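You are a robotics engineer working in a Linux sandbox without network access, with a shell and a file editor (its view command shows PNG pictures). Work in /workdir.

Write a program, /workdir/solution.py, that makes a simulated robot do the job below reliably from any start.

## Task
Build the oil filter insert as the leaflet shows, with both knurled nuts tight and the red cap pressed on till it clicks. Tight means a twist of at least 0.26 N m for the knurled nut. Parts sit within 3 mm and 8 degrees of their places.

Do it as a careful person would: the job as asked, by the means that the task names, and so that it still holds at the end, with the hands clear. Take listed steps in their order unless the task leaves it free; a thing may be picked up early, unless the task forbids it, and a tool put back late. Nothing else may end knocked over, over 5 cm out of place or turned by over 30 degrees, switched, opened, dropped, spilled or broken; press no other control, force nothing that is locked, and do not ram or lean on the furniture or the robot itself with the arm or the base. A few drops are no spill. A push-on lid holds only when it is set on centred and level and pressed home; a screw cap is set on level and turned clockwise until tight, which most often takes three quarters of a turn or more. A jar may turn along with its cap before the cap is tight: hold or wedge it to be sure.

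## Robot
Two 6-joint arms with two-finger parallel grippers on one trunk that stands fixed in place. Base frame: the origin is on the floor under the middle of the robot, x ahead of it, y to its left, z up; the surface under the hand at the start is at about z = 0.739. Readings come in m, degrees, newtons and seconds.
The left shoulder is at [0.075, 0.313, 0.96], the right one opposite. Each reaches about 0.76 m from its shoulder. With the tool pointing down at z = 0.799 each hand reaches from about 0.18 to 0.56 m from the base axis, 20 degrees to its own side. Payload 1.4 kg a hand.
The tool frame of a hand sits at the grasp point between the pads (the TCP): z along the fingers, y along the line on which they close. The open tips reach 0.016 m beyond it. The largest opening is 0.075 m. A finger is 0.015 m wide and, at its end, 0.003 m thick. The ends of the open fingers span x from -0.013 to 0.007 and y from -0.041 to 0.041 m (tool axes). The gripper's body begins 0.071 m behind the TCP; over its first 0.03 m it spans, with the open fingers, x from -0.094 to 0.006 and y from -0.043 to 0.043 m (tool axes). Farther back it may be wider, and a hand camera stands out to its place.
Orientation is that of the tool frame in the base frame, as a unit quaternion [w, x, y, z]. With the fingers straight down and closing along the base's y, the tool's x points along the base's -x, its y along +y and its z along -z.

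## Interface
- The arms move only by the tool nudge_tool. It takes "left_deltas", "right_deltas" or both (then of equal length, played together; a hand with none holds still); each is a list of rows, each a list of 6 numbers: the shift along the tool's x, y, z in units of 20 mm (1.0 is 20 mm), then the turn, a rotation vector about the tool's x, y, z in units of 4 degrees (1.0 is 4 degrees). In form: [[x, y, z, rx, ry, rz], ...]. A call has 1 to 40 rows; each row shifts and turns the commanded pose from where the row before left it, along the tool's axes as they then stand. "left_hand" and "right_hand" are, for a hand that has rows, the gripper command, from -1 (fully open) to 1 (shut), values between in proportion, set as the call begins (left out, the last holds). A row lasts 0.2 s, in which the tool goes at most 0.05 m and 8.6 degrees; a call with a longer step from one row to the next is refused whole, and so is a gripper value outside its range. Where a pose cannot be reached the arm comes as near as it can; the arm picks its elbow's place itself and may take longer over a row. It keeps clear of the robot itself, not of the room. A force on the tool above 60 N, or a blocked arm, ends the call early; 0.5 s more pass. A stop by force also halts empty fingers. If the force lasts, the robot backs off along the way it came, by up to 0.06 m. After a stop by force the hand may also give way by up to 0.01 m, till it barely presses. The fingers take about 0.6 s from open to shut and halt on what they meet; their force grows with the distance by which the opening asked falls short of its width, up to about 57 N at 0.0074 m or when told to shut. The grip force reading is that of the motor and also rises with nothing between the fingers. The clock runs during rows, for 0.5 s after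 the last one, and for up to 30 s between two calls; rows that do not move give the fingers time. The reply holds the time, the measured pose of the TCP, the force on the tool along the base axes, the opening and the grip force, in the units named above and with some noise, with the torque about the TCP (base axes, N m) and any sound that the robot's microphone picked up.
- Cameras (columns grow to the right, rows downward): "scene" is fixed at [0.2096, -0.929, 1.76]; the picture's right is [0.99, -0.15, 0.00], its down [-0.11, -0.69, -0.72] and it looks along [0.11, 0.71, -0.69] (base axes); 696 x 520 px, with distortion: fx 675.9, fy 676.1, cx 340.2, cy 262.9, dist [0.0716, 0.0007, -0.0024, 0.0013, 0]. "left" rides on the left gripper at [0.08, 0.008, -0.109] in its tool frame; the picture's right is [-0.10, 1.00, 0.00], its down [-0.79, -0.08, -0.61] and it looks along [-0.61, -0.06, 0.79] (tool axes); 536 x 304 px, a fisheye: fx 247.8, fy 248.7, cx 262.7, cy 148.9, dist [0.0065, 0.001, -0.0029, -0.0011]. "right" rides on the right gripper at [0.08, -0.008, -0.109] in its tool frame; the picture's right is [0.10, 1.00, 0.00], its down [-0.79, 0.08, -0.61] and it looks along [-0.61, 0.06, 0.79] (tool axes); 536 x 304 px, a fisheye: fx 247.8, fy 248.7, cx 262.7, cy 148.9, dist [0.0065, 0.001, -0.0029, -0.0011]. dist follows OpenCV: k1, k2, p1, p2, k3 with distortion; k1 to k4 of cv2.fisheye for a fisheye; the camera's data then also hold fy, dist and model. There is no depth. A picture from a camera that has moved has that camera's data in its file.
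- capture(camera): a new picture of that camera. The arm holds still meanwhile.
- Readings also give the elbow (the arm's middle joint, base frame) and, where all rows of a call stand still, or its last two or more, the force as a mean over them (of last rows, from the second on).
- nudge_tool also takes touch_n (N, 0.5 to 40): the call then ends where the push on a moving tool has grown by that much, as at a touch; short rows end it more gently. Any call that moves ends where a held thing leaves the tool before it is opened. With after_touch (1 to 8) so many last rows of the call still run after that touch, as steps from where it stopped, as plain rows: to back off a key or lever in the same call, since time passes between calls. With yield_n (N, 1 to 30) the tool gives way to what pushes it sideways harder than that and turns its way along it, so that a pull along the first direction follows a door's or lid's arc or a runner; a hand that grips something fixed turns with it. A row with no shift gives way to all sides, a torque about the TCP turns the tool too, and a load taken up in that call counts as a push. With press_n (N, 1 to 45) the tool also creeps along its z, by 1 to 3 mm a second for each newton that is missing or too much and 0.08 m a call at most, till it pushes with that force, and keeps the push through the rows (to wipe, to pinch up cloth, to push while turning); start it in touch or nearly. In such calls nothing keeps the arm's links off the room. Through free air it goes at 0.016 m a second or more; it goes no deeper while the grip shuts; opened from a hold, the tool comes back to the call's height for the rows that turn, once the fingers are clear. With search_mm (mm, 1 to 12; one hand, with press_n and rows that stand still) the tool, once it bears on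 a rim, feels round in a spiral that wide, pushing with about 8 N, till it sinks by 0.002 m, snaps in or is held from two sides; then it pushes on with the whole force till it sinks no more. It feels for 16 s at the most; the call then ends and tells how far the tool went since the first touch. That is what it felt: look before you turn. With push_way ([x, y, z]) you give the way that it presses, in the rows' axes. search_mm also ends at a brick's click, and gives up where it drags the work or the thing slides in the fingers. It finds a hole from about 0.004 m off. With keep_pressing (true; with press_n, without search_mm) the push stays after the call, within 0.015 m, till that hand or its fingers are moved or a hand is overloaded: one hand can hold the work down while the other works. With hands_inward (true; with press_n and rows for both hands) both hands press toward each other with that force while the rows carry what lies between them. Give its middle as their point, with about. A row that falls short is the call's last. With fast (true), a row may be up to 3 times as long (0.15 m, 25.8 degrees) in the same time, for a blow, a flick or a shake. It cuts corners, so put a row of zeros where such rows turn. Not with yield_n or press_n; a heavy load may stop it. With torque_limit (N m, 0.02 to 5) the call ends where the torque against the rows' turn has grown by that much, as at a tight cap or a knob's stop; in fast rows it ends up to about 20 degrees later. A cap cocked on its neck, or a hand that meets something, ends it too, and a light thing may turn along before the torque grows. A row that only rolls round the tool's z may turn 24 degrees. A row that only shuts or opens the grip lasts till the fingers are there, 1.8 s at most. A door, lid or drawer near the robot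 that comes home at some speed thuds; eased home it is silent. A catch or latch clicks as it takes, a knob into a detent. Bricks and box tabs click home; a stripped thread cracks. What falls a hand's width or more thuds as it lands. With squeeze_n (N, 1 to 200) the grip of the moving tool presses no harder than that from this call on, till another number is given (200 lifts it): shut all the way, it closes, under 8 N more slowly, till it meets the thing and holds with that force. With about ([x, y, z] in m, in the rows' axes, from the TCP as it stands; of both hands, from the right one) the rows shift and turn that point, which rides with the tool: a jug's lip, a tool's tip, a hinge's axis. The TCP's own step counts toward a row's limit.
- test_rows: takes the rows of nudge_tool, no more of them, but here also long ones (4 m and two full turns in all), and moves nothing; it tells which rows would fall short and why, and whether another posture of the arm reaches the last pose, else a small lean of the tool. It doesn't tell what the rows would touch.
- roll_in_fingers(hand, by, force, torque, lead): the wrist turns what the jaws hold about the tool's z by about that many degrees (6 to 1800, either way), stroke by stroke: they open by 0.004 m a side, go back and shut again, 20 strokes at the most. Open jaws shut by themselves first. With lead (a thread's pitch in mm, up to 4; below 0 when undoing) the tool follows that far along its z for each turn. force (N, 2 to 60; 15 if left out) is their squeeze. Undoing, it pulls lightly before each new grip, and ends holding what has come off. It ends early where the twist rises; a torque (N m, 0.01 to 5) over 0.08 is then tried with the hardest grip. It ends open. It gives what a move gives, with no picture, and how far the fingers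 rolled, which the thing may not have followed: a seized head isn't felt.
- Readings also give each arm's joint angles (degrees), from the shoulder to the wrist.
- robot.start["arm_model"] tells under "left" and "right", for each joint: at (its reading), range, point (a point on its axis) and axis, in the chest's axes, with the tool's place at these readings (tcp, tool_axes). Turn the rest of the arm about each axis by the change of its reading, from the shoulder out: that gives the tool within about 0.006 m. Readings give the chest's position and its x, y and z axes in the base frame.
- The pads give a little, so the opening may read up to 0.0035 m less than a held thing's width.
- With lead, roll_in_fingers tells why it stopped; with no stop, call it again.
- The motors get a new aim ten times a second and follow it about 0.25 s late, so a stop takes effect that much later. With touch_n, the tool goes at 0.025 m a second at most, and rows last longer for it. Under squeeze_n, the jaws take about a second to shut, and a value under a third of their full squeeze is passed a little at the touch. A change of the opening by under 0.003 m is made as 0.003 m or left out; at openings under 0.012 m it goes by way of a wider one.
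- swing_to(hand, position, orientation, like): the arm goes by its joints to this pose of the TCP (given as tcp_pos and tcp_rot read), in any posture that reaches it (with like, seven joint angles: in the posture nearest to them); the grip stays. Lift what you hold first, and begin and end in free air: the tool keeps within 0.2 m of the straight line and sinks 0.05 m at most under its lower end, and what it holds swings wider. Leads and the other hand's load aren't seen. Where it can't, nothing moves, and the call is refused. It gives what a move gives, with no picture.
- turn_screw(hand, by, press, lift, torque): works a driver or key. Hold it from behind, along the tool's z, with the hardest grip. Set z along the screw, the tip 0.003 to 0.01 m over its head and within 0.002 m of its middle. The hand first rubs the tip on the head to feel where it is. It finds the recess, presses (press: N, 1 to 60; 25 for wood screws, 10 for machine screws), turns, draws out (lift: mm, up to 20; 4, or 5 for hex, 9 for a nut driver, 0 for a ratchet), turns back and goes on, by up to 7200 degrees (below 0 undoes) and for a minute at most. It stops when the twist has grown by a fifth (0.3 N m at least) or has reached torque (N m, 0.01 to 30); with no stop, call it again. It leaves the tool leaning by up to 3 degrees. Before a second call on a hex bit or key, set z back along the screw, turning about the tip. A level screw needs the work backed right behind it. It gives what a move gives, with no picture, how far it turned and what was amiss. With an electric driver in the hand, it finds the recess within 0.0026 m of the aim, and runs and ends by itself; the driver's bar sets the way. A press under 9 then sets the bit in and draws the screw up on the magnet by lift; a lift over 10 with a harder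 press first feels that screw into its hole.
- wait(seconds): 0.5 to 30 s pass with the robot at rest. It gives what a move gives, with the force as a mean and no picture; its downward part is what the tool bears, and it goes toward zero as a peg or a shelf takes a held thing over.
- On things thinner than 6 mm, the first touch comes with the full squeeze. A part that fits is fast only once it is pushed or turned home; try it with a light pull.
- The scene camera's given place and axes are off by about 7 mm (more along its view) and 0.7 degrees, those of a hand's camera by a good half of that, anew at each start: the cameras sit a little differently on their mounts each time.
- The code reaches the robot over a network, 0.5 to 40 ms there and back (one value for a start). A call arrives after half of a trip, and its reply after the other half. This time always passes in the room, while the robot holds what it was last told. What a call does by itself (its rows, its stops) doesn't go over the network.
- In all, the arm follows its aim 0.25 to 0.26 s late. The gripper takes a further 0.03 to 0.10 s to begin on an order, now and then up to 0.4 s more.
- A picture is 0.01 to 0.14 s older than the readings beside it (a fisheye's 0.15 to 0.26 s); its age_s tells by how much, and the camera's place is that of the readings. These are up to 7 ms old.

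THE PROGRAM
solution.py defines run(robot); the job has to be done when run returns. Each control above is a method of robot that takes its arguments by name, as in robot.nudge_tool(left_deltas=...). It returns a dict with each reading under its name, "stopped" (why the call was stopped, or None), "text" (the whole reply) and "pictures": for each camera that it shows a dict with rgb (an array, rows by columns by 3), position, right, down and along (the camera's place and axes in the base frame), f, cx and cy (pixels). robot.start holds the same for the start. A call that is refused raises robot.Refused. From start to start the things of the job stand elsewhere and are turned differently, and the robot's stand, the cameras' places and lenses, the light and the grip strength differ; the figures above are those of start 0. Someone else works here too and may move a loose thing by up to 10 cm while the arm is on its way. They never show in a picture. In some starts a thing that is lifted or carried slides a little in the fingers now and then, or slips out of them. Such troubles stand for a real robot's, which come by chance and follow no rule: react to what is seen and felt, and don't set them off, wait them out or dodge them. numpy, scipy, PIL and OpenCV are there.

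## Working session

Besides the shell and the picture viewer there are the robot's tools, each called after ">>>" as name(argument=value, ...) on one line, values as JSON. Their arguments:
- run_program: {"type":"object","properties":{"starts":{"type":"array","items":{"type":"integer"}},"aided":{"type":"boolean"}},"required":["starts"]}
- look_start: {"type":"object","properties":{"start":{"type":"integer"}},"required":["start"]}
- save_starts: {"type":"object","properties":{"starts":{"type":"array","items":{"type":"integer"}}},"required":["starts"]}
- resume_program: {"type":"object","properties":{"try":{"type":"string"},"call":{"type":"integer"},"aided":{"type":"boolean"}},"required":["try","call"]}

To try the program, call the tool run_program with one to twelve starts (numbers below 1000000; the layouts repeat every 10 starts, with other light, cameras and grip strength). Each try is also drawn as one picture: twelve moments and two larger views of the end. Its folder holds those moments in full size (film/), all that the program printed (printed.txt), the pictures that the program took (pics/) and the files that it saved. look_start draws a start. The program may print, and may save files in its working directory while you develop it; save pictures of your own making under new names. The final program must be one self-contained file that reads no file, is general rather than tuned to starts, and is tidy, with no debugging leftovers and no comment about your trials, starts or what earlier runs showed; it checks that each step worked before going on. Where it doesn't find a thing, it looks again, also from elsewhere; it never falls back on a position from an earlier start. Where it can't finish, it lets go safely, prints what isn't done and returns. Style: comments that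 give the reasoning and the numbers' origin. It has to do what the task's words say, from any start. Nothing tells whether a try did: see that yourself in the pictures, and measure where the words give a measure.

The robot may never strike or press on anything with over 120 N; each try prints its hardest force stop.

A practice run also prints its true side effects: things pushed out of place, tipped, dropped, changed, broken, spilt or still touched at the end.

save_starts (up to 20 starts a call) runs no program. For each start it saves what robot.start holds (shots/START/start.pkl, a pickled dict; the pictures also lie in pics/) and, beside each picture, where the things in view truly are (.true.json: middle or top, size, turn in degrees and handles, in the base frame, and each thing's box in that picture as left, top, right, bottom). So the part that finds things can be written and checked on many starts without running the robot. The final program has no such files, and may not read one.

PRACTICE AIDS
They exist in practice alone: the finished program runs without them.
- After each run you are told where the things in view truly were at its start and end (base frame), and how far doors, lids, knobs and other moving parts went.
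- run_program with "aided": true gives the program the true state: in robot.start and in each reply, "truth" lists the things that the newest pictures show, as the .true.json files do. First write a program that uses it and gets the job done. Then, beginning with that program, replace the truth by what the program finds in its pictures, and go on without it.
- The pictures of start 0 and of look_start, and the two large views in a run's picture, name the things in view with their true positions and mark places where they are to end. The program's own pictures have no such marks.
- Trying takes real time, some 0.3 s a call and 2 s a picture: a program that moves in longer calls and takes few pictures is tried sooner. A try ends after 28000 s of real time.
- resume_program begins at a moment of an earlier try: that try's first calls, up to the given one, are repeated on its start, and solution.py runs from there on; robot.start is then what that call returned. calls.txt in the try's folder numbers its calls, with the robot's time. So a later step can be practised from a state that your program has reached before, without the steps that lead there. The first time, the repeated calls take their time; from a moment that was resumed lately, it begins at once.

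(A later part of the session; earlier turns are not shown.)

```bash
cd /workdir; cat src/c_parts.py src/d_hand.py src/e_model.py
```

```text
# ---------------------------------------------------------------- the kit
# For clearance, what stands on the bench is a set of posts: upright boxes with rounded corners,
# as rows of x, y, yaw, half length, half width, rounding radius and top.

def post(centre, radius, top, half=(0, 0), yaw=0.0):
    return np.array([[centre[0], centre[1], yaw, *half, radius, top]])


def ball_row(a, b, radius, count):
    return np.c_[np.linspace(a, b, count), np.full(count, radius)]


class Shape:
    """A part that is round about its z axis, measured in mm from its lowest point.

    sections are (from z, to z, radius there, radius here), circles are (z, radius) of the rims and
    colour borders that show, bores are (z, radius) of dark holes; more is any further outline.
    face is the height of the edges by which it is searched for, holds are the heights at which
    the fingers may take it, with their tips above floor, period is the turn after which it looks
    and fits the same, tilts are the angles of its axis at which it can rest on a flat top, and
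    warm are the sections of brass, bronze or red plastic.
    """

    def __init__(self, name, sections, circles=(), bores=(), more=(), sides=None,
                 face=0, holds=(), floor=0, period=0, tilts=(0,), warm=(), paint=None, close_up=None):
        self.name, self.face, self.holds, self.period = name, face * MM, np.array(holds) * MM, period * DEG
        self.sections, self.floor, self.paint = np.array(sections, float) * MM, floor * MM, paint
        self.sides = self.sections if sides is None else self.sections[list(sides)]
        self.height, self.radius = self.sections[:, 1].max(), self.sections[:, 2:].max()
        edges = [circle_edge(r * MM, z * MM) for z, r in circles]
        edges += [circle_edge(r * MM, z * MM, brighter=1) for z, r in bores]
        self.edges = np.vstack(edges + list(more) + [np.zeros((0, 10))])
        self.close_up = self.edges if close_up is None else np.vstack(close_up)
        self.balls = np.vstack([self.section_balls(*section) for section in self.sections])
        self.rests = [self.resting(tilt * DEG) for tilt in tilts]
        self.rim = self.rim_points(warm)

    def rim_points(self, warm):
        """Opposite pairs of points on the silhouette: z, radius, angle from its side toward its top
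        end, and 1 where the part is warmer in colour than the bench, or -1."""
        rows, slim = [], self.height > 4 * self.radius
        for k, (low, high, r0, r1) in enumerate(self.sections):
            count, warmth = int((high - low) / min(18 * MM, self.height / 3) + 0.75), 1 if k in warm else -1
            rows += [(low + t * (high - low), r0 + t * (r1 - r0), angle, warmth)
                     for t in (np.arange(count) + 0.5) / count for angle in (0, np.pi)]
        foot, head = self.sections[[0, -1] if slim else [self.sections[:, 2].argmax()] * 2]
        for angle in np.linspace(0, np.pi, 3 if slim else 5 + int(self.radius / (13 * MM)))[1:-1]:
            rows += [(foot[0], foot[2], angle - np.pi, warmth), (head[1], head[3], angle, warmth)]
        return np.array(rows)

    def resting(self, tilt):
        """The pose with that tilt in which the middle is over the origin and the lowest point at 0."""
        lowest = (self.sections[:, :2] * np.cos(tilt) - self.sections[:, 2:] * np.sin(tilt)).min()
        return pose([-self.height / 2 * np.sin(tilt), 0, -lowest], turn(1, tilt))

    @staticmethod
    def section_balls(low, high, *radii):
        radius, half = max(radii), (high - low) / 2
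        if half >= radius:
            return ball_row((low + radius) * EZ, (high - radius) * EZ, radius, int(2 * half / radius))
        half = max(half, 3 * MM)
        centres = np.vstack([ring(r, int(r / (2 * MM)) + 3, low + half)
                             for r in np.arange(radius - half, 0, -16 * MM)] + [(low + half) * EZ])
        return np.c_[centres, np.full(len(centres), half)]

    def width_at(self, z):
        """What the pads, 8 mm to either side of z, close on."""
        low, high = self.sections[:, :2].T
        return 2 * self.sections[(low < z + 8 * MM) & (high > z - 8 * MM), 2:].max()

    def columns(self, T, grow=0.0):
        low, high, radius = self.sections[:, 0], self.sections[:, 1], self.sections[:, 2:]
        radius = radius.max(1) if grow >= 0 else radius.min(1)
        return np.c_[T[:3, 3] + np.outer(low - grow, T[:3, 2]), np.tile(T[:3, 2], (len(low), 1)),
                     high - low + 2 * grow, radius + grow]

    def posts(self, T):
        axis, rows = T[:3, 2], []
        level = norm(axis[:2])
        if self.radius > self.height and level > 0.04:  # a leaning disc fills little of its box
            return np.vstack([post(centre, radius, centre[2] + radius)
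                              for centre, radius in zip(apply(T, self.balls[:, :3]), self.balls[:, 3])])
        for low, high, *radii in self.sections:
            middle, half = point(T, (low + high) / 2 * EZ), (high - low) / 2
            top = middle[2] + half * abs(axis[2]) + max(radii) * level
            # Seen from above, a leaning cylinder is a box whose corners are the rounder the steeper it is.
            corner = max(radii) * abs(axis[2])
            rows.append(post(middle, corner, top, (half * level, max(radii) - corner),
                             np.arctan2(axis[1], axis[0])))
        return np.vstack(rows)

    def outline(self, view, T, others=()):
        """The edges that show in the view with the thing at T among other columns."""
        eye = point(inv(T), view.eye)
        far, bearing = np.hypot(eye[0], eye[1]) + 1e-9, np.arctan2(eye[1], eye[0])
        edges = [self.close_up if norm(eye) < 0.27 else self.edges]
        for low, high, r0, r1 in self.sides:
            grazing = (r0 + (eye[2] - low) * (r1 - r0) / (high - low)) / far
            for side in (-1, 1) if abs(grazing) < 0.9 else ():
                out = turn(2, bearing + side * np.arccos(grazing))[:, 0]
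                edges.append(line_edge(out * r0 + EZ * low, out * r1 + EZ * high, out))
        outline = carried(T, np.vstack(edges))
        hiding = np.vstack([self.columns(T, -0.15 * MM), np.reshape(others, (-1, 8))])
        return outline[view.sees(outline[:, :3], hiding)]

    def tint(self, views, T, others=()):
        """About 1 where the views show the shape's paint, if it has any, with the thing at T."""
        if self.paint is None:
            return 1.0
        spots, hue = apply(T, self.paint[0]), self.paint[1]
        light = np.vstack([sample(v.light, v.pixels(spots))[v.sees(spots, others)] for v in views] + [np.ones(3)])
        return np.median(np.log(light + DARKNESS) @ hue)


class Block(Shape):
    """A rack: a box on the bench, with its half sides and its top in mm."""

    def __init__(self, name, half, top, period):
        self.half = np.array(half) * MM
        super().__init__(name, [(0, top, min(half), min(half))], more=[box_edge(self.half, top * MM)],
                         sides=[], face=top, period=period)

    def posts(self, T):
        return post(T[:3, 3], 0, self.height, self.half, yaw_of(T))


class Thing:
    """A shape at its pose T. It has to rise by depth to come free of what it sits in or on; on
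    the way down, the close fit begins at the height mouth."""

    def __init__(self, shape, T, depth=0.0, mouth=None):
        self.shape, self.T, self.depth, self.mouth = shape, T, depth, depth if mouth is None else mouth

    @property
    def place(self):
        return self.T[:3, 3]

    @property
    def middle(self):
        return point(self.T, self.shape.height / 2 * EZ)


def gear_teeth():
    """24 teeth between the radii of 23 and 27 mm; the first is 4.5 degrees from the square's axis."""
    angles = (15 * np.arange(24)[:, None] + 4.5 + [-4.7, -1.7, 1.7, 4.7]).ravel() * DEG
    corners = turn(2, angles)[:, :, 0] * np.tile([23, 27, 27, 23], 24)[:, None] * MM + 14 * MM * EZ
    along = unit(np.roll(corners, -1, 0) - corners)
    return np.c_[(np.roll(corners, -1, 0) + corners) / 2, along, np.cross(along, EZ), np.zeros(96)]


def square_edges(levels):
    """The edges of each face of a square post, given as (z, half side) in mm."""
    edges = []
    for (low, a), (high, b) in zip(levels, levels[1:]):
        corners = np.array([[a, -a, low], [a, a, low], [b, b, high], [b, -b, high]]) * MM
        out = unit(np.array([high - low, 0, a - b]))
        edges += [line_edge(corners[k - 1], corners[k], out, 0, 0.7 * MM) for k in range(3)]
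    return np.vstack([carried(upright(0 * EZ, yaw * DEG), np.vstack(edges)) for yaw in range(0, 360, 90)])


# Weights for the logarithms of red, green and blue light. They give 1 for a pale red cap and for
# the plate's yellow rings, and about 0 for grey steel; wood and brass give about 0 with RED, too.
RED, YELLOW = np.array([1, -1.6, 0.6]) / 1.3, np.array([0.5, 0.5, -1]) / 1.1
DISC_TOP, PLATE_TOP, CAP_LEVEL = 40 * MM, 146 * MM, 178 * MM
PITCH_RADIUS = 60 * MM
STATIONS = ring(PITCH_RADIUS, 10, phase=np.pi / 2)[:, :2]
ROD_PLACES, SOCKETS = STATIONS[[0, 5]], STATIONS[[1, 2, 3, 4, 6, 7, 8, 9]]
BASE = Shape("base", [(8, 40, 78, 78)], circles=[(40, 78)], bores=[(40, 12.5)], sides=[],
             more=[circle_edge(8.5 * MM, DISC_TOP, s, 1) for s in SOCKETS])
BASE_FOOT = Block("base", (90, 90), 8, 90)
ROD = Shape("rod", [(0, 116, 4, 4), (116, 122, 4, 2)], circles=[(122, 2)])
RACK = Block("candle rack", (52.7, 52.7), 24, 90)
HOLDER = Block("shaft holder", (26, 84), 32, 180)
BUSH = Shape("bush", [(0, 2, 10, 12), (2, 17, 12, 12), (17, 29, 18, 17.6)], sides=[1, 2],
             circles=[(2, 12), (17, 18), (29, 17.6)], bores=[(29, 8.4)], face=29, holds=[23], floor=17,
             tilts=[0, 180, 90, 68], warm=[0, 1, 2])
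SHAFT = Shape("shaft", [(0, 26, 7, 7), (26, 32, 12, 12), (32, 106, 9, 9), (106, 138, 7, 7),
                        (138, 151, 6, 6), (151, 161, 2.5, 2.5)], sides=[0, 1, 2, 3],
              circles=[(26, 12), (32, 12), (106, 9), (138, 7)], holds=[70, 92, 122], period=90, tilts=[92.5, 0])
SQUARE = square_edges([(1, 5), (12, 5), (15, 2.5)])  # the shaft's, from the level of the gear's foot
CANDLE = Shape("candle", [(0, 16, 8, 8), (16, 24, 11, 11), (24, 108, 10.5, 10.5), (108, 116, 11, 11),
                          (116, 119, 7, 7), (119, 127, 7, 3)],
               circles=[(16, 11), (24, 11), (108, 11), (116, 11), (116, 7), (127, 3)], holds=[78, 98, 112],
               tilts=[90, 0], warm=[1, 3])
TUBE = Shape("tube", [(0, 100, 8, 8)], circles=[(0, 8), (100, 8)], bores=[(100, 5.2)],
             holds=[50, 70, 83, 94], tilts=[90, 0])
PLATE = Shape("top plate", [(0, 6, 75, 75), (6, 22, 17.5, 17.5)], circles=[(6, 75), (22, 17.5)],
              bores=[(22, 7.6)], sides=[1], face=6, holds=[15], floor=6, period=180,
              more=[circle_edge(7.6 * MM, 6 * MM, s) for s in SOCKETS]
              + [circle_edge(r * MM, 6 * MM, s) for s in ROD_PLACES for r in (4.6, 9.3)],
              paint=(np.vstack([ring(7 * MM, 6, 6 * MM) + [*s, 0] for s in ROD_PLACES]), YELLOW))
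NUT = Shape("nut", [(0, 4, 10, 10), (4, 16, 12.8, 12.8)], circles=[(0, 10), (4, 12.8), (16, 12.8)],
            bores=[(16, 4.2)], sides=[1], face=16, holds=[9], tilts=[0, 180, 90], warm=[0, 1])
GEAR_HOLE = box_edge((5.7 * MM, 5.7 * MM), 14 * MM, 1, 0.8 * MM)
GEAR = Shape("gear", [(0, 14, 27, 27)], circles=[(14, 24)], sides=[], face=14, holds=[8], period=90,
             more=[GEAR_HOLE], close_up=[GEAR_HOLE, gear_teeth()])
CAP = Shape("cap", [(0, 13, 9, 9), (13, 15, 9, 7)], circles=[(0, 9), (13, 9)], bores=[(0, 3)], sides=[0],
            face=13, holds=[8], paint=(ring(5 * MM, 8, 9 * MM), RED), tilts=[0, 180, 90], warm=[0, 1])
STOWAGE = {  # what each rack holds: shape, where its foot is, and how deep it sits, in mm
    RACK: [(CANDLE, (x, y, 8), 16) for x in (-28, 28) for y in (-28, 28)],
    HOLDER: [(SHAFT, (0, 0, 6), 26), (TUBE, (0, -58, 32), 23), (TUBE, (0, 58, 32), 23)]}
WEIGHTS = {BUSH: 1.2, SHAFT: 2.4, CANDLE: 0.8, TUBE: 0.9, PLATE: 3.0, NUT: 0.5, GEAR: 1.9, CAP: 0.0}  # newtons
STEPS = [  # the leaflet's: shape, places (the far candles first), and foot, depth and mouth in mm
    (BUSH, [(0, 0)], 23, 17, 17), (SHAFT, [(0, 0)], 26, 26, 26),
    (CANDLE, SOCKETS[np.argsort(-SOCKETS[:, 0])], 24, 16, 16), (TUBE, ROD_PLACES, 40, 122, 122),
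    (PLATE, [(0, 0)], 140, 47, 35), (NUT, ROD_PLACES, 152.3, 9.7, 9.7),
    (GEAR, [(0, 0)], 162.5, 24.5, 12), (CAP, [(0, 0)], CAP_LEVEL / MM, 9, 9)]
KIT = {RACK: 2, HOLDER: 1, **{shape: len(places) for shape, places, *_ in STEPS}}


# ---------------------------------------------------------------- the hand
# Tool frame, mm. The spans are those of the robot's description; the fingers' taper, the
# camera's stalk and the motor were measured in pictures of one hand taken by the other.

OPEN = 75 * MM
FINGER = np.array([  # corners of one finger: x, thickness from the pad outward, z
    [4, 0, 16], [-3, -0.6, 16], [4, 2, 16], [-3, 2, 16], [7, 0, 8], [7, 3, 8], [7, 23, -54],
    [7, 23, -66], [7, 3, -66], [-90, 3, -66], [-90, 23, -66], [-90, 3, -60], [-90, 23, -60]]) * MM
FINGERTIP = np.array([4, 0, 16]) * MM  # the edge with which the shut, leaning hand touches a level top
BODY = grid([-94, 7], [-43, 43], [-60, -125]) * MM
FINGER_EDGES = np.array([  # the edges of a finger that the hand's camera sees against the room
    [[7, 2.4, 11], [7, 5.9, -8]], [[7, 6.6, -14], [7, 15.1, -34]], [[-8, -0.6, 9], [-52, 2.6, -36]]]) * MM


def hand_blockers(width, camera):
    """Fingers and body as convex pieces (rows of plane equations) in the camera's frame."""
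    pieces = [(FINGER + EY * width / 2) * [1, side, 1] for side in (-1, 1)] + [BODY]
    planes = [ConvexHull(apply(inv(camera), corners)).equations for corners in pieces]
    return [np.unique(p.round(6), axis=0) - [0, 0, 0, 0.5 * MM] for p in planes]


def finger_outline(width):
    edges = []
    for side in (-1, 1):
        for (a, b), out in zip(FINGER_EDGES, (1, 1, -1)):
            a, b = ((p + EY * width / 2) * [1, side, 1] for p in (a, b))
            edges.append(line_edge(a, b, EY * side * out, 1, 1.5 * MM))
    return np.vstack(edges)


# For clearance the hand is a set of balls: rows of x, y, z and radius.
FINGER_BALLS = np.vstack([  # z, thickness there, and the x of both edges
    ball_row([front - t / 2, t / 2, z], [back + t / 2, t / 2, z], t / 2, count)
    for z, t, front, back, count in [
        (14.5, 3, 5, -4, 2), (9, 3.2, 7, -9, 3), (2, 4.4, 7, -16, 4), (-6, 5.8, 7, -24, 5),
        (-15, 7.5, 7, -33, 5), (-25, 11, 7, -43, 5), (-36, 16, 7, -56, 5), (-52, 23, 7, -95, 7)]]) * MM
BODY_BALLS = np.vstack(
    [ball_row([1, -38, z], [1, 38, z], 6, 7) for z in (-70, -95)]                    # the rail's edges
    + [ball_row([x, -28, -84], [x, 28, -84], 18, 3) for x in (-15, -46, -78)]        # the rail
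    + [ball_row([-44, 0, -120], [-44, 0, -170], 38, 3),                              # the motors
       ball_row([0, 0, -122], [66, 0, -122], 10, 6),                                 # the stalk
       ball_row([88, -9, -120], [88, 9, -120], 17, 3)]) * MM                         # the camera


def hand_balls(width):
    finger = FINGER_BALLS + [0, width / 2, 0, 0]
    return np.vstack([finger, finger * [1, -1, 1, 1], BODY_BALLS])

# ---------------------------------------------------------------- calibration

class ArmModel:
    """Where an arm's tool and camera truly are in the world, given its joint readings.

    Unknown are the arm's stand (6), the zero of each joint (6), the camera's place on the tool (6)
    and the sag of the pitch joints (3). They are fitted to sightings of the base and the fingers.
    """
    SPREAD = np.r_[[60 * MM] * 2, 12 * MM, [0.5 * DEG] * 2, 6 * DEG, [1 * DEG] * 3, [3 * DEG] * 3,
                   [5 * MM] * 3, [0.6 * DEG] * 3, [1.5 * DEG] * 3]
    PLAY = 0.07 * DEG  # what stays unexplained at each joint, from one posture to the next

    def __init__(self, stand, mount):
        self.given_stand, self.given_mount = stand, mount
        self.x, self.sightings, self.fingers = np.zeros(21), [], []
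        self.trim, self.trim_at = np.zeros(6), np.zeros(6)
        self.solve()

    def bend(self, q):
        """True joint angles less their readings. The trim only holds near where it was seen."""
        bend = self.x[6:12] + self.trim * np.exp(-((q - self.trim_at) ** 2).sum(-1, keepdims=True)
                                                 / (12 * DEG) ** 2)
        bend[..., 1:4] += self.x[18:] * sag_levers(q)
        return bend

    def links(self, q):
        T, points, axes = chain(q + self.bend(q))
        return self.stand @ T, apply(self.stand, points), axes @ self.stand[:3, :3].T

    def tool(self, q):
        return self.links(q)[0]

    def camera(self, q):
        return self.tool(q) @ self.mount

    def joints(self, T):
        """The readings at which the tool is at T, and the least room that a joint then has."""
        true = joints_for(inv(self.stand) @ T)
        q = true - self.bend(true - self.x[6:12])
        # The elbow is straight at 14 degrees. Toward there the readings stray from this model by up
        # to 1 cm, beginning ten degrees sooner for each degree by which the wrist's pitch reads off.
        stretched = max(22 * DEG, 19 * DEG + 10 * self.x[9], 10 * DEG - 10 * self.x[9])
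        elbow = np.minimum(q, true)[..., 2] - min(stretched, 70 * DEG)
        return q, np.minimum(np.minimum(q - JOINT_LOW, JOINT_HIGH - q).min(-1), elbow / 3)

    def rates(self, q):
        """How the base would seem to move with each unknown (6 x 21), and the covariance of
        that motion which comes from the joints' play."""
        T, points, axes = self.links(q)
        joints = motion_per_joint(points, axes, 0)
        frames = ((np.eye(3), self.stand[:3, 3]), (T[:3, :3], point(T, self.mount[:3, 3])))
        stand, mount = (np.c_[np.vstack([R, 0 * R]), motion_per_joint(at, R.T, 0)] for R, at in frames)
        J = np.c_[stand, joints, mount, joints[:, 1:4] * sag_levers(q)]
        return J, joints @ joints.T * self.PLAY ** 2

    def base_belief(self, q):
        J, play = self.rates(q)
        return np.linalg.inv(J @ self.covariance @ J.T + 2 * play + np.eye(6) * 1e-8)

    def news(self, q):
        """How much a sighting of the base from q would tell."""
        J, play = self.rates(q)
        play += np.eye(6) * 1e-7
        return np.linalg.slogdet(J @ self.covariance @ J.T + play)[1] - np.linalg.slogdet(play)[1]

    def add_base(self, q, camera, fit):
        self.sightings.append((q, inv(camera) @ fit.T, fit.H, fit.g))
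        self.solve()

    def add_fingers(self, camera, fit):
        self.fingers.append((inv(camera) @ fit.T, fit.H, fit.g))
        self.solve()

    def solve(self):
        self.trim = np.zeros(6)
        for _ in range(3):
            self.stand = moved(self.given_stand, self.x[:6])
            self.mount = moved(self.given_mount, self.x[12:18])
            A = np.diag(self.SPREAD ** -2)
            b = A @ self.x
            for seen, H, g in self.fingers:
                J = np.c_[np.zeros((6, 12)), np.eye(6), np.zeros((6, 3))]
                J[:3, 15:18] = np.cross(np.eye(3), -self.mount[:3, 3]).T
                soft = np.linalg.inv(np.eye(6) + H @ FINGER_DOUBT)
                A += J.T @ soft @ H @ J
                b += J.T @ soft @ (H @ offset(self.mount @ seen, np.eye(4)) + g)
            for q, seen, H, g in self.sightings:
                J, play = self.rates(q)
                soft = np.linalg.inv(np.eye(6) + H @ play)
                pull = soft @ (H @ offset(self.camera(q) @ seen, np.eye(4)) + g)
                A += J.T @ soft @ H @ J
                b += J.T @ pull
            self.covariance = np.linalg.inv(A)
            self.x = self.x - self.covariance @ b
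        if self.sightings:
            self.trim, self.trim_at = -self.PLAY ** 2 * J[:, 6:12].T @ pull, q


FINGER_DOUBT = np.diag(np.r_[0.3 * MM, 0.2 * MM, 0.7 * MM, [0.25 * DEG] * 3] ** 2)


def coarse_base(view, reach):
    """The base's rough pose, at most reach from the world's origin, by its nine dark holes."""
    holes = np.c_[np.vstack([SOCKETS, [0, 0]]), np.full(9, DISC_TOP)]
    radii = np.array([0, 1, 1, 1, 1]) * np.r_[[12.5] * 8, 20][:, None] * MM
    spots = holes[:, None] + radii[..., None] * ring(1.0, 4)[[0, 0, 1, 2, 3]]
    side = np.arange(-reach, reach + MM, 3 * MM)
    shifts = grid(side, side, [0.0])
    grey = cv2.GaussianBlur(view.light.mean(2), (0, 0), 1.2) + DARKNESS
    best = (-np.inf, None)
    for yaw, nearer in itertools.product(np.arange(-15, 16, 5) * DEG, (-0.08, 0, 0.08)):
        T = upright(nearer * view.eye, yaw)
        light = sample(grey, view.pixels(apply(T, spots) + shifts[:, None, None]))
        score = np.clip(1 - light[..., 0] / np.sort(light[..., 1:])[..., 1], -0.5, 1).mean(1)
        if score.max() > best[0]:
            best = (score.max(), shifted(T, shifts[score.argmax()]))
    return best[1]
```

```bash
cd /workdir; cat src/f_arm.py src/g_space.py src/h_a_search.py
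```

```text
# ---------------------------------------------------------------- one arm

class Arm:
    """Moves one arm in the world. Postures q are joint readings, with the right arm's signs."""
    ROW_SHIFT, ROW_TURN = 28 * MM, 6 * DEG  # well inside a row's limits of 50 mm and 8.6 degrees
    # Friction lets a motor trail its aim by up to SLACK, and its gears let the link trail the
    # motor by up to LASH. Both were measured by moving the joints to and fro.
    SLACK = np.array([0.12, 0.3, 0.2, 0.17, 0.17, 0.15]) * DEG
    LASH = np.array([0.115, 0, 0, 0, 0.07, 0.04]) * DEG
    STIFFNESS = np.array([80, 80, 80, 10, 10, 10])  # N m per radian, from torque against deflection
    REST = 3  # still rows at the end of a move; with fewer the arm is still swinging when read

    def __init__(self, robot, name, world):
        self.robot, self.name, self.side = robot, name, 1 if name == "left" else -1
        self.foot = np.array(robot.start["chest position"]) + [0.06, 0.3 * self.side, 0]
        self.lash, self.opening = np.zeros(6), OPEN
        self.load = 0.0  # the upward force on the held thing, or with the fingertips, that the aim allows for
        self.heard = ""
        self.read(robot.start)
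        self.forget_aim()
        self.first_picture = robot.start["pictures"][name]
        mount = inv(self.read_pose) @ given_pose(self.first_picture)
        self.model = ArmModel(pose(self.foot - world), mount)
        self.held, self.grip = None, None  # the thing in the fingers, and its pose in the tool's frame

    def read(self, reply):
        """Takes in a reply. Joint angles and tool pose are both rounded, so they are merged."""
        self.reply = reply
        self.width = reply[self.name + "_width"]
        self.heard += reply.get("heard") or ""
        w, *xyz = reply[self.name + "_tcp_rot"]
        self.read_pose = pose(reply[self.name + "_tcp_pos"], Rotation.from_quat([*xyz, w]).as_matrix())
        q = np.delete(reply[self.name + "_joint angles"], 2) * DEG
        if self.side > 0:
            q = q * [-1, 1, 1, 1, -1, -1] + [0, 0, 0, 0, np.pi, 0]
        T, points, axes = chain(q)
        J = motion_per_joint(points, axes, T[:3, 3])
        rounding = np.diag(np.r_[[0.1 * MM] * 3, [0.04 * DEG] * 3] ** 2) / (0.035 * DEG) ** 2
        self.motors = q + J.T @ np.linalg.solve(J @ J.T + rounding, offset(self.read_pose, shifted(T, self.foot)))

    @property
    def q(self):
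        return self.motors - self.lash

    @property
    def lead(self):
        return self.slack + self.lash

    @property
    def tool(self):
        return self.model.tool(self.q)

    @property
    def carried(self):
        return self.tool @ self.grip

    def send(self, postures, opening=None, **options):
        """One row for each posture. Tells whether a torque limit ended the move."""
        if opening is not None:
            self.opening = opening
            options[self.name + "_hand"] = float(np.clip(1 - 2 * opening / OPEN, -1, 1))
        for first in range(0, len(postures), 40):
            part = np.vstack([self.aim, postures[first:first + 40]])
            T = chain(part)[0]
            steps = inv(T[:-1]) @ T[1:]
            rows = np.c_[steps[:, :3, 3] / (20 * MM), rot_log(steps[:, :3, :3]) / (4 * DEG)]
            options[self.name + "_deltas"] = rows.round(5).tolist()
            before = self.motors
            try:
                self.read(self.robot.nudge_tool(**options))
            except self.robot.Refused as refusal:
                raise Trouble(f"the {self.name} arm refused a move: {refusal}") from refusal
            self.take_up(part, before)
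            stopped = self.reply["stopped"]
            if stopped:
                self.forget_aim()
            self.check_hold()
            if stopped and "torque_limit" not in options:
                raise Trouble(f"the {self.name} arm was {stopped}")
            if stopped:
                return True
        return False

    def check_hold(self):
        if self.held and self.width < 6 * MM:
            name, self.held, self.load = self.held.shape.name, None, 0.0
            raise Trouble(f"the {name} slipped out of the fingers")

    def take_up(self, aims, before):
        """Keeps track of slack and lash along a path of aims, which moved the motors from before."""
        path = []
        for aim in aims[1:]:
            self.aim, self.slack = aim, np.clip(self.slack + aim - self.aim, -self.SLACK, self.SLACK)
            path.append(aim - self.slack)
        for step in np.diff([before, *(path - path[-1] + self.motors)], axis=0):
            self.lash = np.clip(self.lash + step, -self.LASH, self.LASH)

    def forget_aim(self):
        """After a stop, the robot aims at where the arm is."""
        self.aim, (self.slack, self.droop) = self.motors, np.zeros((2, 6))
        self.load = max(self.load, 0.0)

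    def strain(self, q):
        """How far the soft joints give way to the load at the posture q."""
        T, points, axes = self.model.links(q)
        at = point(T @ self.grip, self.held.shape.height / 2 * EZ) if self.held else point(T, FINGERTIP)
        return motion_per_joint(points, axes, at)[2] * self.load / self.STIFFNESS

    @property
    def meant(self):
        """The posture that the aim stands for; droop is by how much the arm misses it."""
        return self.aim - self.lead - self.strain(self.q)

    @property
    def target(self):
        """Where the tool would be if nothing but the load acted on it."""
        return self.model.tool(self.meant - self.droop)

    def bear(self, load, step=1.0):
        """Takes up a load by step newtons a row, without moving. A load below 0 presses down."""
        rows, unloaded = int(abs(load - self.load) / step) + 2, self.aim - self.strain(self.q)
        self.load = load
        ramp = list(np.linspace(self.aim, unloaded + self.strain(self.q), rows))
        return self.send(ramp[1:] + ramp[-1:] * self.REST)

    def push(self, force):
        """Presses down with that force for a moment. Kept up, more than 30 N count as a blocked arm."""
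        load, unloaded = self.load, self.aim - self.strain(self.q)
        self.load = -force
        peak, self.load = unloaded + self.strain(self.q), load
        self.send(self.rows_to(self.aim, peak) + [peak] + self.rows_to(peak, self.aim) + [self.aim] * self.REST)

    def rest(self, rows=1, **options):
        return self.send([self.aim] * rows, **options)

    def rows_to(self, a, b):
        """Postures from a to b that start and end gently."""
        T = chain(np.linspace(a, b, 9))[0]
        steps = inv(T[:-1]) @ T[1:]
        count = 8 * max(norm(steps[:, :3, 3], axis=1).max() / self.ROW_SHIFT,
                        norm(rot_log(steps[:, :3, :3]), axis=1).max() / self.ROW_TURN)
        speed = np.r_[0.3, 0.7, np.ones(int(count)), 0.7, 0.3]
        return list(a + np.outer(np.cumsum(speed) / speed.sum(), b - a))

    def follow(self, corners, **options):
        """Goes through free air by way of these postures."""
        corners = [self.aim, *(q + self.strain(q) for q in corners)]
        rows = [q for a, b in zip(corners, corners[1:]) for q in self.rows_to(a, b)]
        self.send(rows + rows[-1:] * self.REST, **options)
        if abs(self.q - self.meant).max() > 4 * DEG:
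            self.forget_aim()
            raise Trouble(f"the {self.name} arm fell short")
        # The robot's own aim is not told, and rounding lets this copy of it drift.
        self.aim = self.aim + (0.1 if self.held else 0.4) * (self.q - self.meant)
        self.droop = self.meant - self.q

    def line(self, T, start, step):
        """Poses along the straight line from the pose start to T."""
        d = offset(T, start)
        count = int(max(norm(d[:3]) / step, norm(d[3:]) / self.ROW_TURN) + 0.999) or 1
        return [moved(start, d * k / count) for k in range(1, count + 1)]

    def trace(self, poses, **options):
        """Takes the tool through the poses, one a row, with the aim leading by the dead band."""
        q, room = self.model.joints(np.array([self.target, *poses]))
        if room[1:].min() < min(room[0], 0) - 1 * DEG:
            raise Trouble(f"the {self.name} arm does not reach there")
        rows, lead, most = [], self.lead, self.SLACK + self.LASH
        for posture, step in zip(q[1:], np.diff(q, axis=0)):
            lead = np.clip(lead + 8 * step, -most, most)
            rows.append(self.meant + posture - q[0] + lead + self.strain(posture))
        return self.send(rows + rows[-1:] * self.REST, **options)

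    def glide(self, T, step=8 * MM, **options):
        """Goes along a straight line to T, by at most step a row."""
        return self.trace(self.line(T, self.target, step), **options)

    def approach(self, T, legs, back=None):
        """Glides to T through free air. Every call ends half a millimetre off at random, so the
        droop is averaged over stops at these distances (mm) before T; going back would add slack."""
        back = unit(self.target[:3, 3] - T[:3, 3]) if back is None else back
        for count, left in enumerate((*legs, 0)):
            self.glide(shifted(T, back * left * MM))
            self.droop = self.droop + (self.meant - self.q - self.droop) / (1.4 + 0.5 * count)

    def view(self, picture):
        return View(picture, self.model.camera(self.q), hand_blockers(self.width, self.model.mount))

    def look(self):
        """A new picture. It is a quarter of a second old, so the arm first stands that long."""
        self.read(self.robot.wait(seconds=0.5))
        self.check_hold()
        return self.view(self.robot.capture(camera=self.name)["pictures"][self.name])

    def balls(self, q, width, loaded=True):
        """The hand, the arm's links and the held thing as balls in the world, for each posture."""
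        T, points, _ = self.model.links(q)
        own = hand_balls(width)
        if self.held and loaded:
            load = self.held.shape.balls
            own = np.vstack([own, np.c_[apply(self.grip, load[:, :3]), load[:, 3]]])
        centres = np.concatenate([apply(T, own[:, :3]), LINK_BALLS @ points[..., 1:5, :]], -2)
        return centres, np.r_[own[:, 3], [45 * MM] * len(LINK_BALLS)]


# Balls on the links, as blends of shoulder, elbow, wrist and the hand's hub.
LINK_BALLS = np.vstack([np.linspace([0.4, 0.6, 0, 0], [0, 1, 0, 0], 2),
                        np.linspace([0, 0.8, 0.2, 0], [0, 0, 1, 0], 5), [0, 0, 0.5, 0.5]])


# ---------------------------------------------------------------- clearance and routes

def post_gaps(centres, radii, posts):
    """The least gap between each set of balls (sets x balls x 3) and each post, up to 4 cm."""
    gaps = np.full((len(centres), len(posts)), 40 * MM)
    x, y, z = np.moveaxis(centres.astype(np.float32), -1, 0)
    reach = (radii + 40 * MM).astype(np.float32)
    for k, (px, py, yaw, length, width, radius, top) in enumerate(posts.tolist()):
        size = reach + (radius + np.hypot(length, width))
        i, j = np.nonzero((z - reach < top) & (abs(x - px) < size) & (abs(y - py) < size))
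        if len(i):
            dx, dy, up = x[i, j] - px, y[i, j] - py, z[i, j] - top
            u = abs(dx * np.cos(yaw) + dy * np.sin(yaw)) - length
            v = abs(dy * np.cos(yaw) - dx * np.sin(yaw)) - width
            out = corner_gap(u, v) - radius
            np.minimum.at(gaps[:, k], i, corner_gap(out, up) - radii[j])
    return gaps


def corner_gap(u, v):
    return np.hypot(np.maximum(u, 0), np.maximum(v, 0)) + np.minimum(np.maximum(u, v), 0)


class Space:
    """The room that an arm has among the posts and beside the other arm."""
    APART = 30 * MM  # the robot stops short of its own limbs at about half of this

    def __init__(self, arm, posts, other=None, loaded=True):
        self.arm, self.posts, self.other, self.loaded = arm, posts, other, loaded
        self.others = None
        if other:
            centres, radii = other.balls(other.q, other.width)
            self.others = centres[radii > 7 * MM], radii[radii > 7 * MM] + self.APART

    def beside(self, thing):
        return Space(self.arm, np.vstack([self.posts, thing.shape.posts(thing.T)]), self.other, False)

    def gaps(self, q, width):
        """For each posture: the gap to each post, under the fingers, under the rest, to the other arm."""
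        centres, radii = self.arm.balls(q, width, self.loaded)
        under = centres[..., 2] - radii
        fingers = 2 * len(FINGER_BALLS)
        apart = np.full(len(q), 40 * MM)
        if self.others:
            big = radii > 7 * MM
            between = cdist(centres[:, big].reshape(-1, 3), self.others[0]) - self.others[1]
            apart = (between.min(1).reshape(len(q), -1) - radii[big]).min(1)
        return np.c_[post_gaps(centres, radii, self.posts), under[:, :fingers].min(1),
                     under[:, fingers:].min(1), apart]

    def clearance(self, q, width):
        return self.gaps(np.atleast_2d(q), width).min(1)

    def route(self, goal, width, rng):
        """Corner postures of a short clear way to goal, as wide as can be had, or None.

        Near its two ends the way may be as tight as these ends are."""
        ends = np.array([self.arm.q, goal])
        tight = self.clearance(ends, width) - 2 * MM

        def advance(a, b):
            """How much of the straight leg from a to b is clear (0 to 1)."""
            leg = np.linspace(a, b, int(stride(a, b) / (8 * MM)) + 3)[1:]
            wanted = np.minimum((tight + 0.1 * stride(leg[:, None], ends)).min(1), margin * MM)
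            return np.logical_and.accumulate(self.clearance(leg, width) >= wanted).mean()

        for count, margin in ((30, 22), (100, 14), (250, 9), (700, 5)):
            way = joined_trees(ends, self.cloud(ends, count, rng), advance)
            if way:
                return shortened(shortened(way[::-1], advance)[::-1], advance)[1:]
        return None

    def cloud(self, ends, count, rng):
        """Postures straight above and behind the two ends, and count more about the way between."""
        poses = [shifted(T, (up * EZ - back * unit(T[:3, 2] * [1, 1, 0])) * MM)
                 for back, up in grid([0, 30, 90], [170, 100, 45]) for T in self.arm.model.tool(ends)]
        T = self.arm.model.tool(ends[0] + np.outer(rng.uniform(-0.3, 1.3, count).clip(0, 1), ends[1] - ends[0]))
        size = rng.uniform(0.3, 1, (count, 1))
        shift = rng.uniform([-0.16, -0.1, -0.03], [0.05, 0.1, 0.25], (count, 3)) * size
        swing = Rotation.from_rotvec(rng.normal([0, -0.2, 0], [0.2, 0.3, 0.4], (count, 3)) * size)
        q, room = self.arm.model.joints(np.vstack([poses, pose(T[:, :3, 3] + shift, swing.as_matrix() @ T[:, :3, :3])]))
        return q[room > 1 * DEG]


def stride(a, b):
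    """About how far the hand goes between two postures."""
    return norm((a - b) * [0.55, 0.5, 0.45, 0.28, 0.22, 0.14], axis=-1)


def joined_trees(ends, cloud, advance):
    """Grows a tree of clear legs from each end, by turns toward the cloud and toward each other."""
    def grow(tree, target):
        branch = tree[np.argmin(stride(np.array([branch[-1] for branch in tree]), target))]
        share = advance(branch[-1], target)
        if share > 0:
            branch = branch + [branch[-1] + (target - branch[-1]) * (1 if share == 1 else 0.8 * share)]
            tree.append(branch)
        return branch, share == 1

    trees = [[[end]] for end in ends]
    for target, side in itertools.product([ends[1], *cloud], (0, 1)):
        branch, _ = grow(trees[side], target)
        other, met = grow(trees[1 - side], branch[-1])
        if met:
            return (branch + other[-2::-1])[::1 - 2 * side]
    return None


def shortened(way, advance):
    """The way with each corner put as far along it as a clear leg reaches."""
    marks = [way[0]] + [q for a, b in zip(way, way[1:]) for q in np.linspace(a, b, int(stride(a, b) / 0.06) + 2)[1:]]
    kept = [0]
    while kept[-1] < len(marks) - 1:
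        at = kept[-1]
        kept.append(next((k for k in range(len(marks) - 1, at + 1, -1) if advance(marks[at], marks[k]) == 1), at + 1))
    return [marks[k] for k in kept]


# ---------------------------------------------------------------- parts that have fallen

def contrasts(view, blur):
    """Two complex numbers for each pixel: its edge, with twice the normal's angle, and the way in
    which the colour gets cooler. Steel is cooler than wood; brass, bronze and red are warmer."""
    gx, gy = view.slopes()
    slope = gx + 1j * gy
    edge, cooler = (slope * slope).mean(2), slope[..., 2] - slope[..., 0]
    both = np.dstack([edge / (abs(edge) + 0.1 ** 2), cooler / np.hypot(abs(cooler), 0.12)])
    inside = view.framed(np.dstack(np.meshgrid(*map(np.arange, view.size))), 4)[..., None]
    return cv2.GaussianBlur(both.view(np.float32) * inside * view.novel[..., None], (0, 0), blur) * inside


def rim_contrast(view, shape, middles, axes, blur):
    """How well each point of a shape's rim shows, for many middles and axes. Pixels are complex here."""
    z, radius, angle, warmth = np.float32(shape.rim.T)
    marks = middles[:, None] + axes[:, None] * [[-0.5], [0], [0.5]] * shape.height
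    marks, t = np.complex64(view.pixels(marks) @ [1, 1j]), 2 * z / float(shape.height) - 1
    way = unit(marks[:, 2:] - marks[:, :1])
    far = np.float32(norm(middles - view.eye, axis=1, keepdims=True))
    roundness = np.float32(abs(((middles - view.eye) * axes).sum(1, keepdims=True))) / far + 1e-3
    uv = marks @ np.array([t * (t - 1) / 2, 1 - t * t, t * (t + 1) / 2])
    uv += way * float(view.focus[0]) / far * radius * (1j * np.cos(angle) + roundness * np.sin(angle))
    undo = np.conj(way * (1j * roundness * np.cos(angle) + np.sin(angle)))
    undo /= abs(undo) + 1e-12
    found = sample(contrasts(view, blur), np.stack([uv.real, uv.imag], -1)).view(np.complex64)
    warmth = warmth * ((warmth > 0) | (axes[:, 2:] < 0.9))  # upright steel mirrors the wood
    return ((found[..., 0] * undo + warmth * found[..., 1]) * undo).real


class Search:
    """Seeks a part that rests in any way between the corners low and high: on the bench, on one of
    the posts, with an end on each, or propped up. Random guesses are scored, and the best are varied."""
    CELL = 5 * MM

    def __init__(self, views, low, high, posts, fences, columns):
        axes = [np.arange(a, b, self.CELL) for a, b in zip(low, high)]
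        self.views, self.low, self.size, self.spots = views, np.array(low), list(map(len, axes)), grid(*axes, [-0.1])
        over = lambda posts: post_gaps(self.spots[:, None], np.zeros(1), posts)
        # Nothing stays on top of a narrow post, so that is put out of sight.
        tops = np.where(posts[:, 4] + posts[:, 5] > 15 * MM, posts[:, 6], 1.0)
        self.ground, self.fenced = ((over(posts) < 3 * MM) * tops).max(1), over(fences).min(1) < -5 * MM
        self.spots[:, 2] = self.ground + 12 * MM
        self.seen = np.array([v.sees(self.spots, columns) & (norm(self.spots - v.eye, axis=1) < 0.5) for v in views])
        # Guesses go where all views show some contrast.
        busy = [sample(cv2.GaussianBlur(norm(contrasts(v, 0.5), axis=2), (0, 0), 6), v.pixels(self.spots))
                for v in views]
        count = self.seen.sum(0)
        self.odds = np.exp(2 * (self.seen * np.log(np.add(busy, 0.01))).sum(0) / np.maximum(count, 1))
        self.odds = self.odds * (count > 1) * ~self.fenced + 1e-9

    def cell(self, P):
        steps = np.round((P[..., :2] - self.low) / self.CELL).astype(np.int32)
        return np.ravel_multi_index(np.moveaxis(steps, -1, 0), self.size, "clip")

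    def laid(self, shape, rest, guesses):
        """Poses for rows of x, y, yaw, and the rise and tilt by which a prop changes the rest. A part
        lies on the highest line that joins a point of the ground before its middle with one behind."""
        spans = np.linspace(0.04, 0.44, 5) * max(shape.height, 2 * shape.radius)
        reach = turn(2, guesses[:, 2])[:, :2, 0] * spans[:, None, None]
        before, behind = (zip(spans, self.ground[self.cell(guesses[:, :2] + side * reach)]) for side in (1, -1))
        level, slope = np.full((2, len(guesses)), -1.0)
        for (a, front), (b, back) in itertools.product(before, behind):
            middle = (front * b + back * a) / (a + b)
            level, slope = np.maximum(level, middle), np.where(middle > level, (front - back) / (a + b), slope)
        # One that stands on a small foot, or is propped up, goes by the ground under its middle alone.
        alone = (rest[2, 2] > 0.99 and shape.height > shape.radius) | (guesses[:, 3] != 0) & (abs(slope) > 0.8)
        level, slope = np.where(alone, self.ground[self.cell(guesses)], level), slope * ~alone
        R = turn(2, guesses[:, 2]) @ turn(1, guesses[:, 4] - np.arctan(slope))
        return pose(np.c_[guesses[:, :2], level + guesses[:, 3] + (abs(slope) > 0.8)], R) @ rest

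    def scores(self, shape, poses, blur):
        """Of two opposite points of the rim the fainter counts, so that a lone edge gains nothing."""
        cells = self.cell(apply(poses, np.outer(shape.rim[:, 0], EZ)))
        middles, total = point(poses, shape.height / 2 * EZ), np.zeros(cells.shape, np.float32)
        possible = (middles[:, 2] > 4 * MM) & (middles[:, 2] < 0.2) & ~self.fenced[self.cell(middles)]
        for view, seen in zip(self.views, self.seen):
            some = seen[cells].any(1) & possible
            total[some] += seen[cells[some]] * rim_contrast(view, shape, middles[some], poses[some, :3, 2], blur)
        total /= self.seen.sum(0)[cells] + 1
        return np.minimum(total[:, ::2], total[:, 1::2]).mean(1)

    def poses(self, shape, rest, propped, rng):
        """The likeliest poses for one way of resting."""
        count = int(np.clip(2 * len(self.spots), 8000, 45000))
        spots = self.spots[rng.choice(len(self.spots), count, p=self.odds / self.odds.sum()), :2]
        props = rng.normal(0, [7 * MM, 20 * DEG], (count, 2)) * propped
        guesses = np.c_[spots, rng.uniform(0, 2 * np.pi, count), props]
        steps = MM * np.array([1, 1, 2 / shape.height, propped, 2 * propped / max(shape.height, 2 * shape.radius)])
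        for blur, keep, brood, apart in ((2.5, 600, 20, 6), (1.5, 150, 40, 6), (0.8, 60, 40, 6), (0.5, 10, 1, 20)):
            poses = self.laid(shape, rest, guesses)
            order = np.argsort(-self.scores(shape, poses, blur))
            # Only the best of like guesses goes on, or one find would crowd out all others.
            _, firsts = np.unique(np.round(guesses[order, :3] / [apart * MM, apart * MM, 2]), axis=0, return_index=True)
            best = np.repeat(order[np.sort(firsts)[:keep]], brood)
            noise = rng.normal(size=(len(best), 6)) * blur * (np.arange(len(best)) % brood > 0)[:, None]
            guesses = guesses[best] + noise[:, :5] * steps
            guesses[:, :2] += poses[best, :2, 2] * noise[:, 5:] * shape.height / 25
        return poses[best]
```

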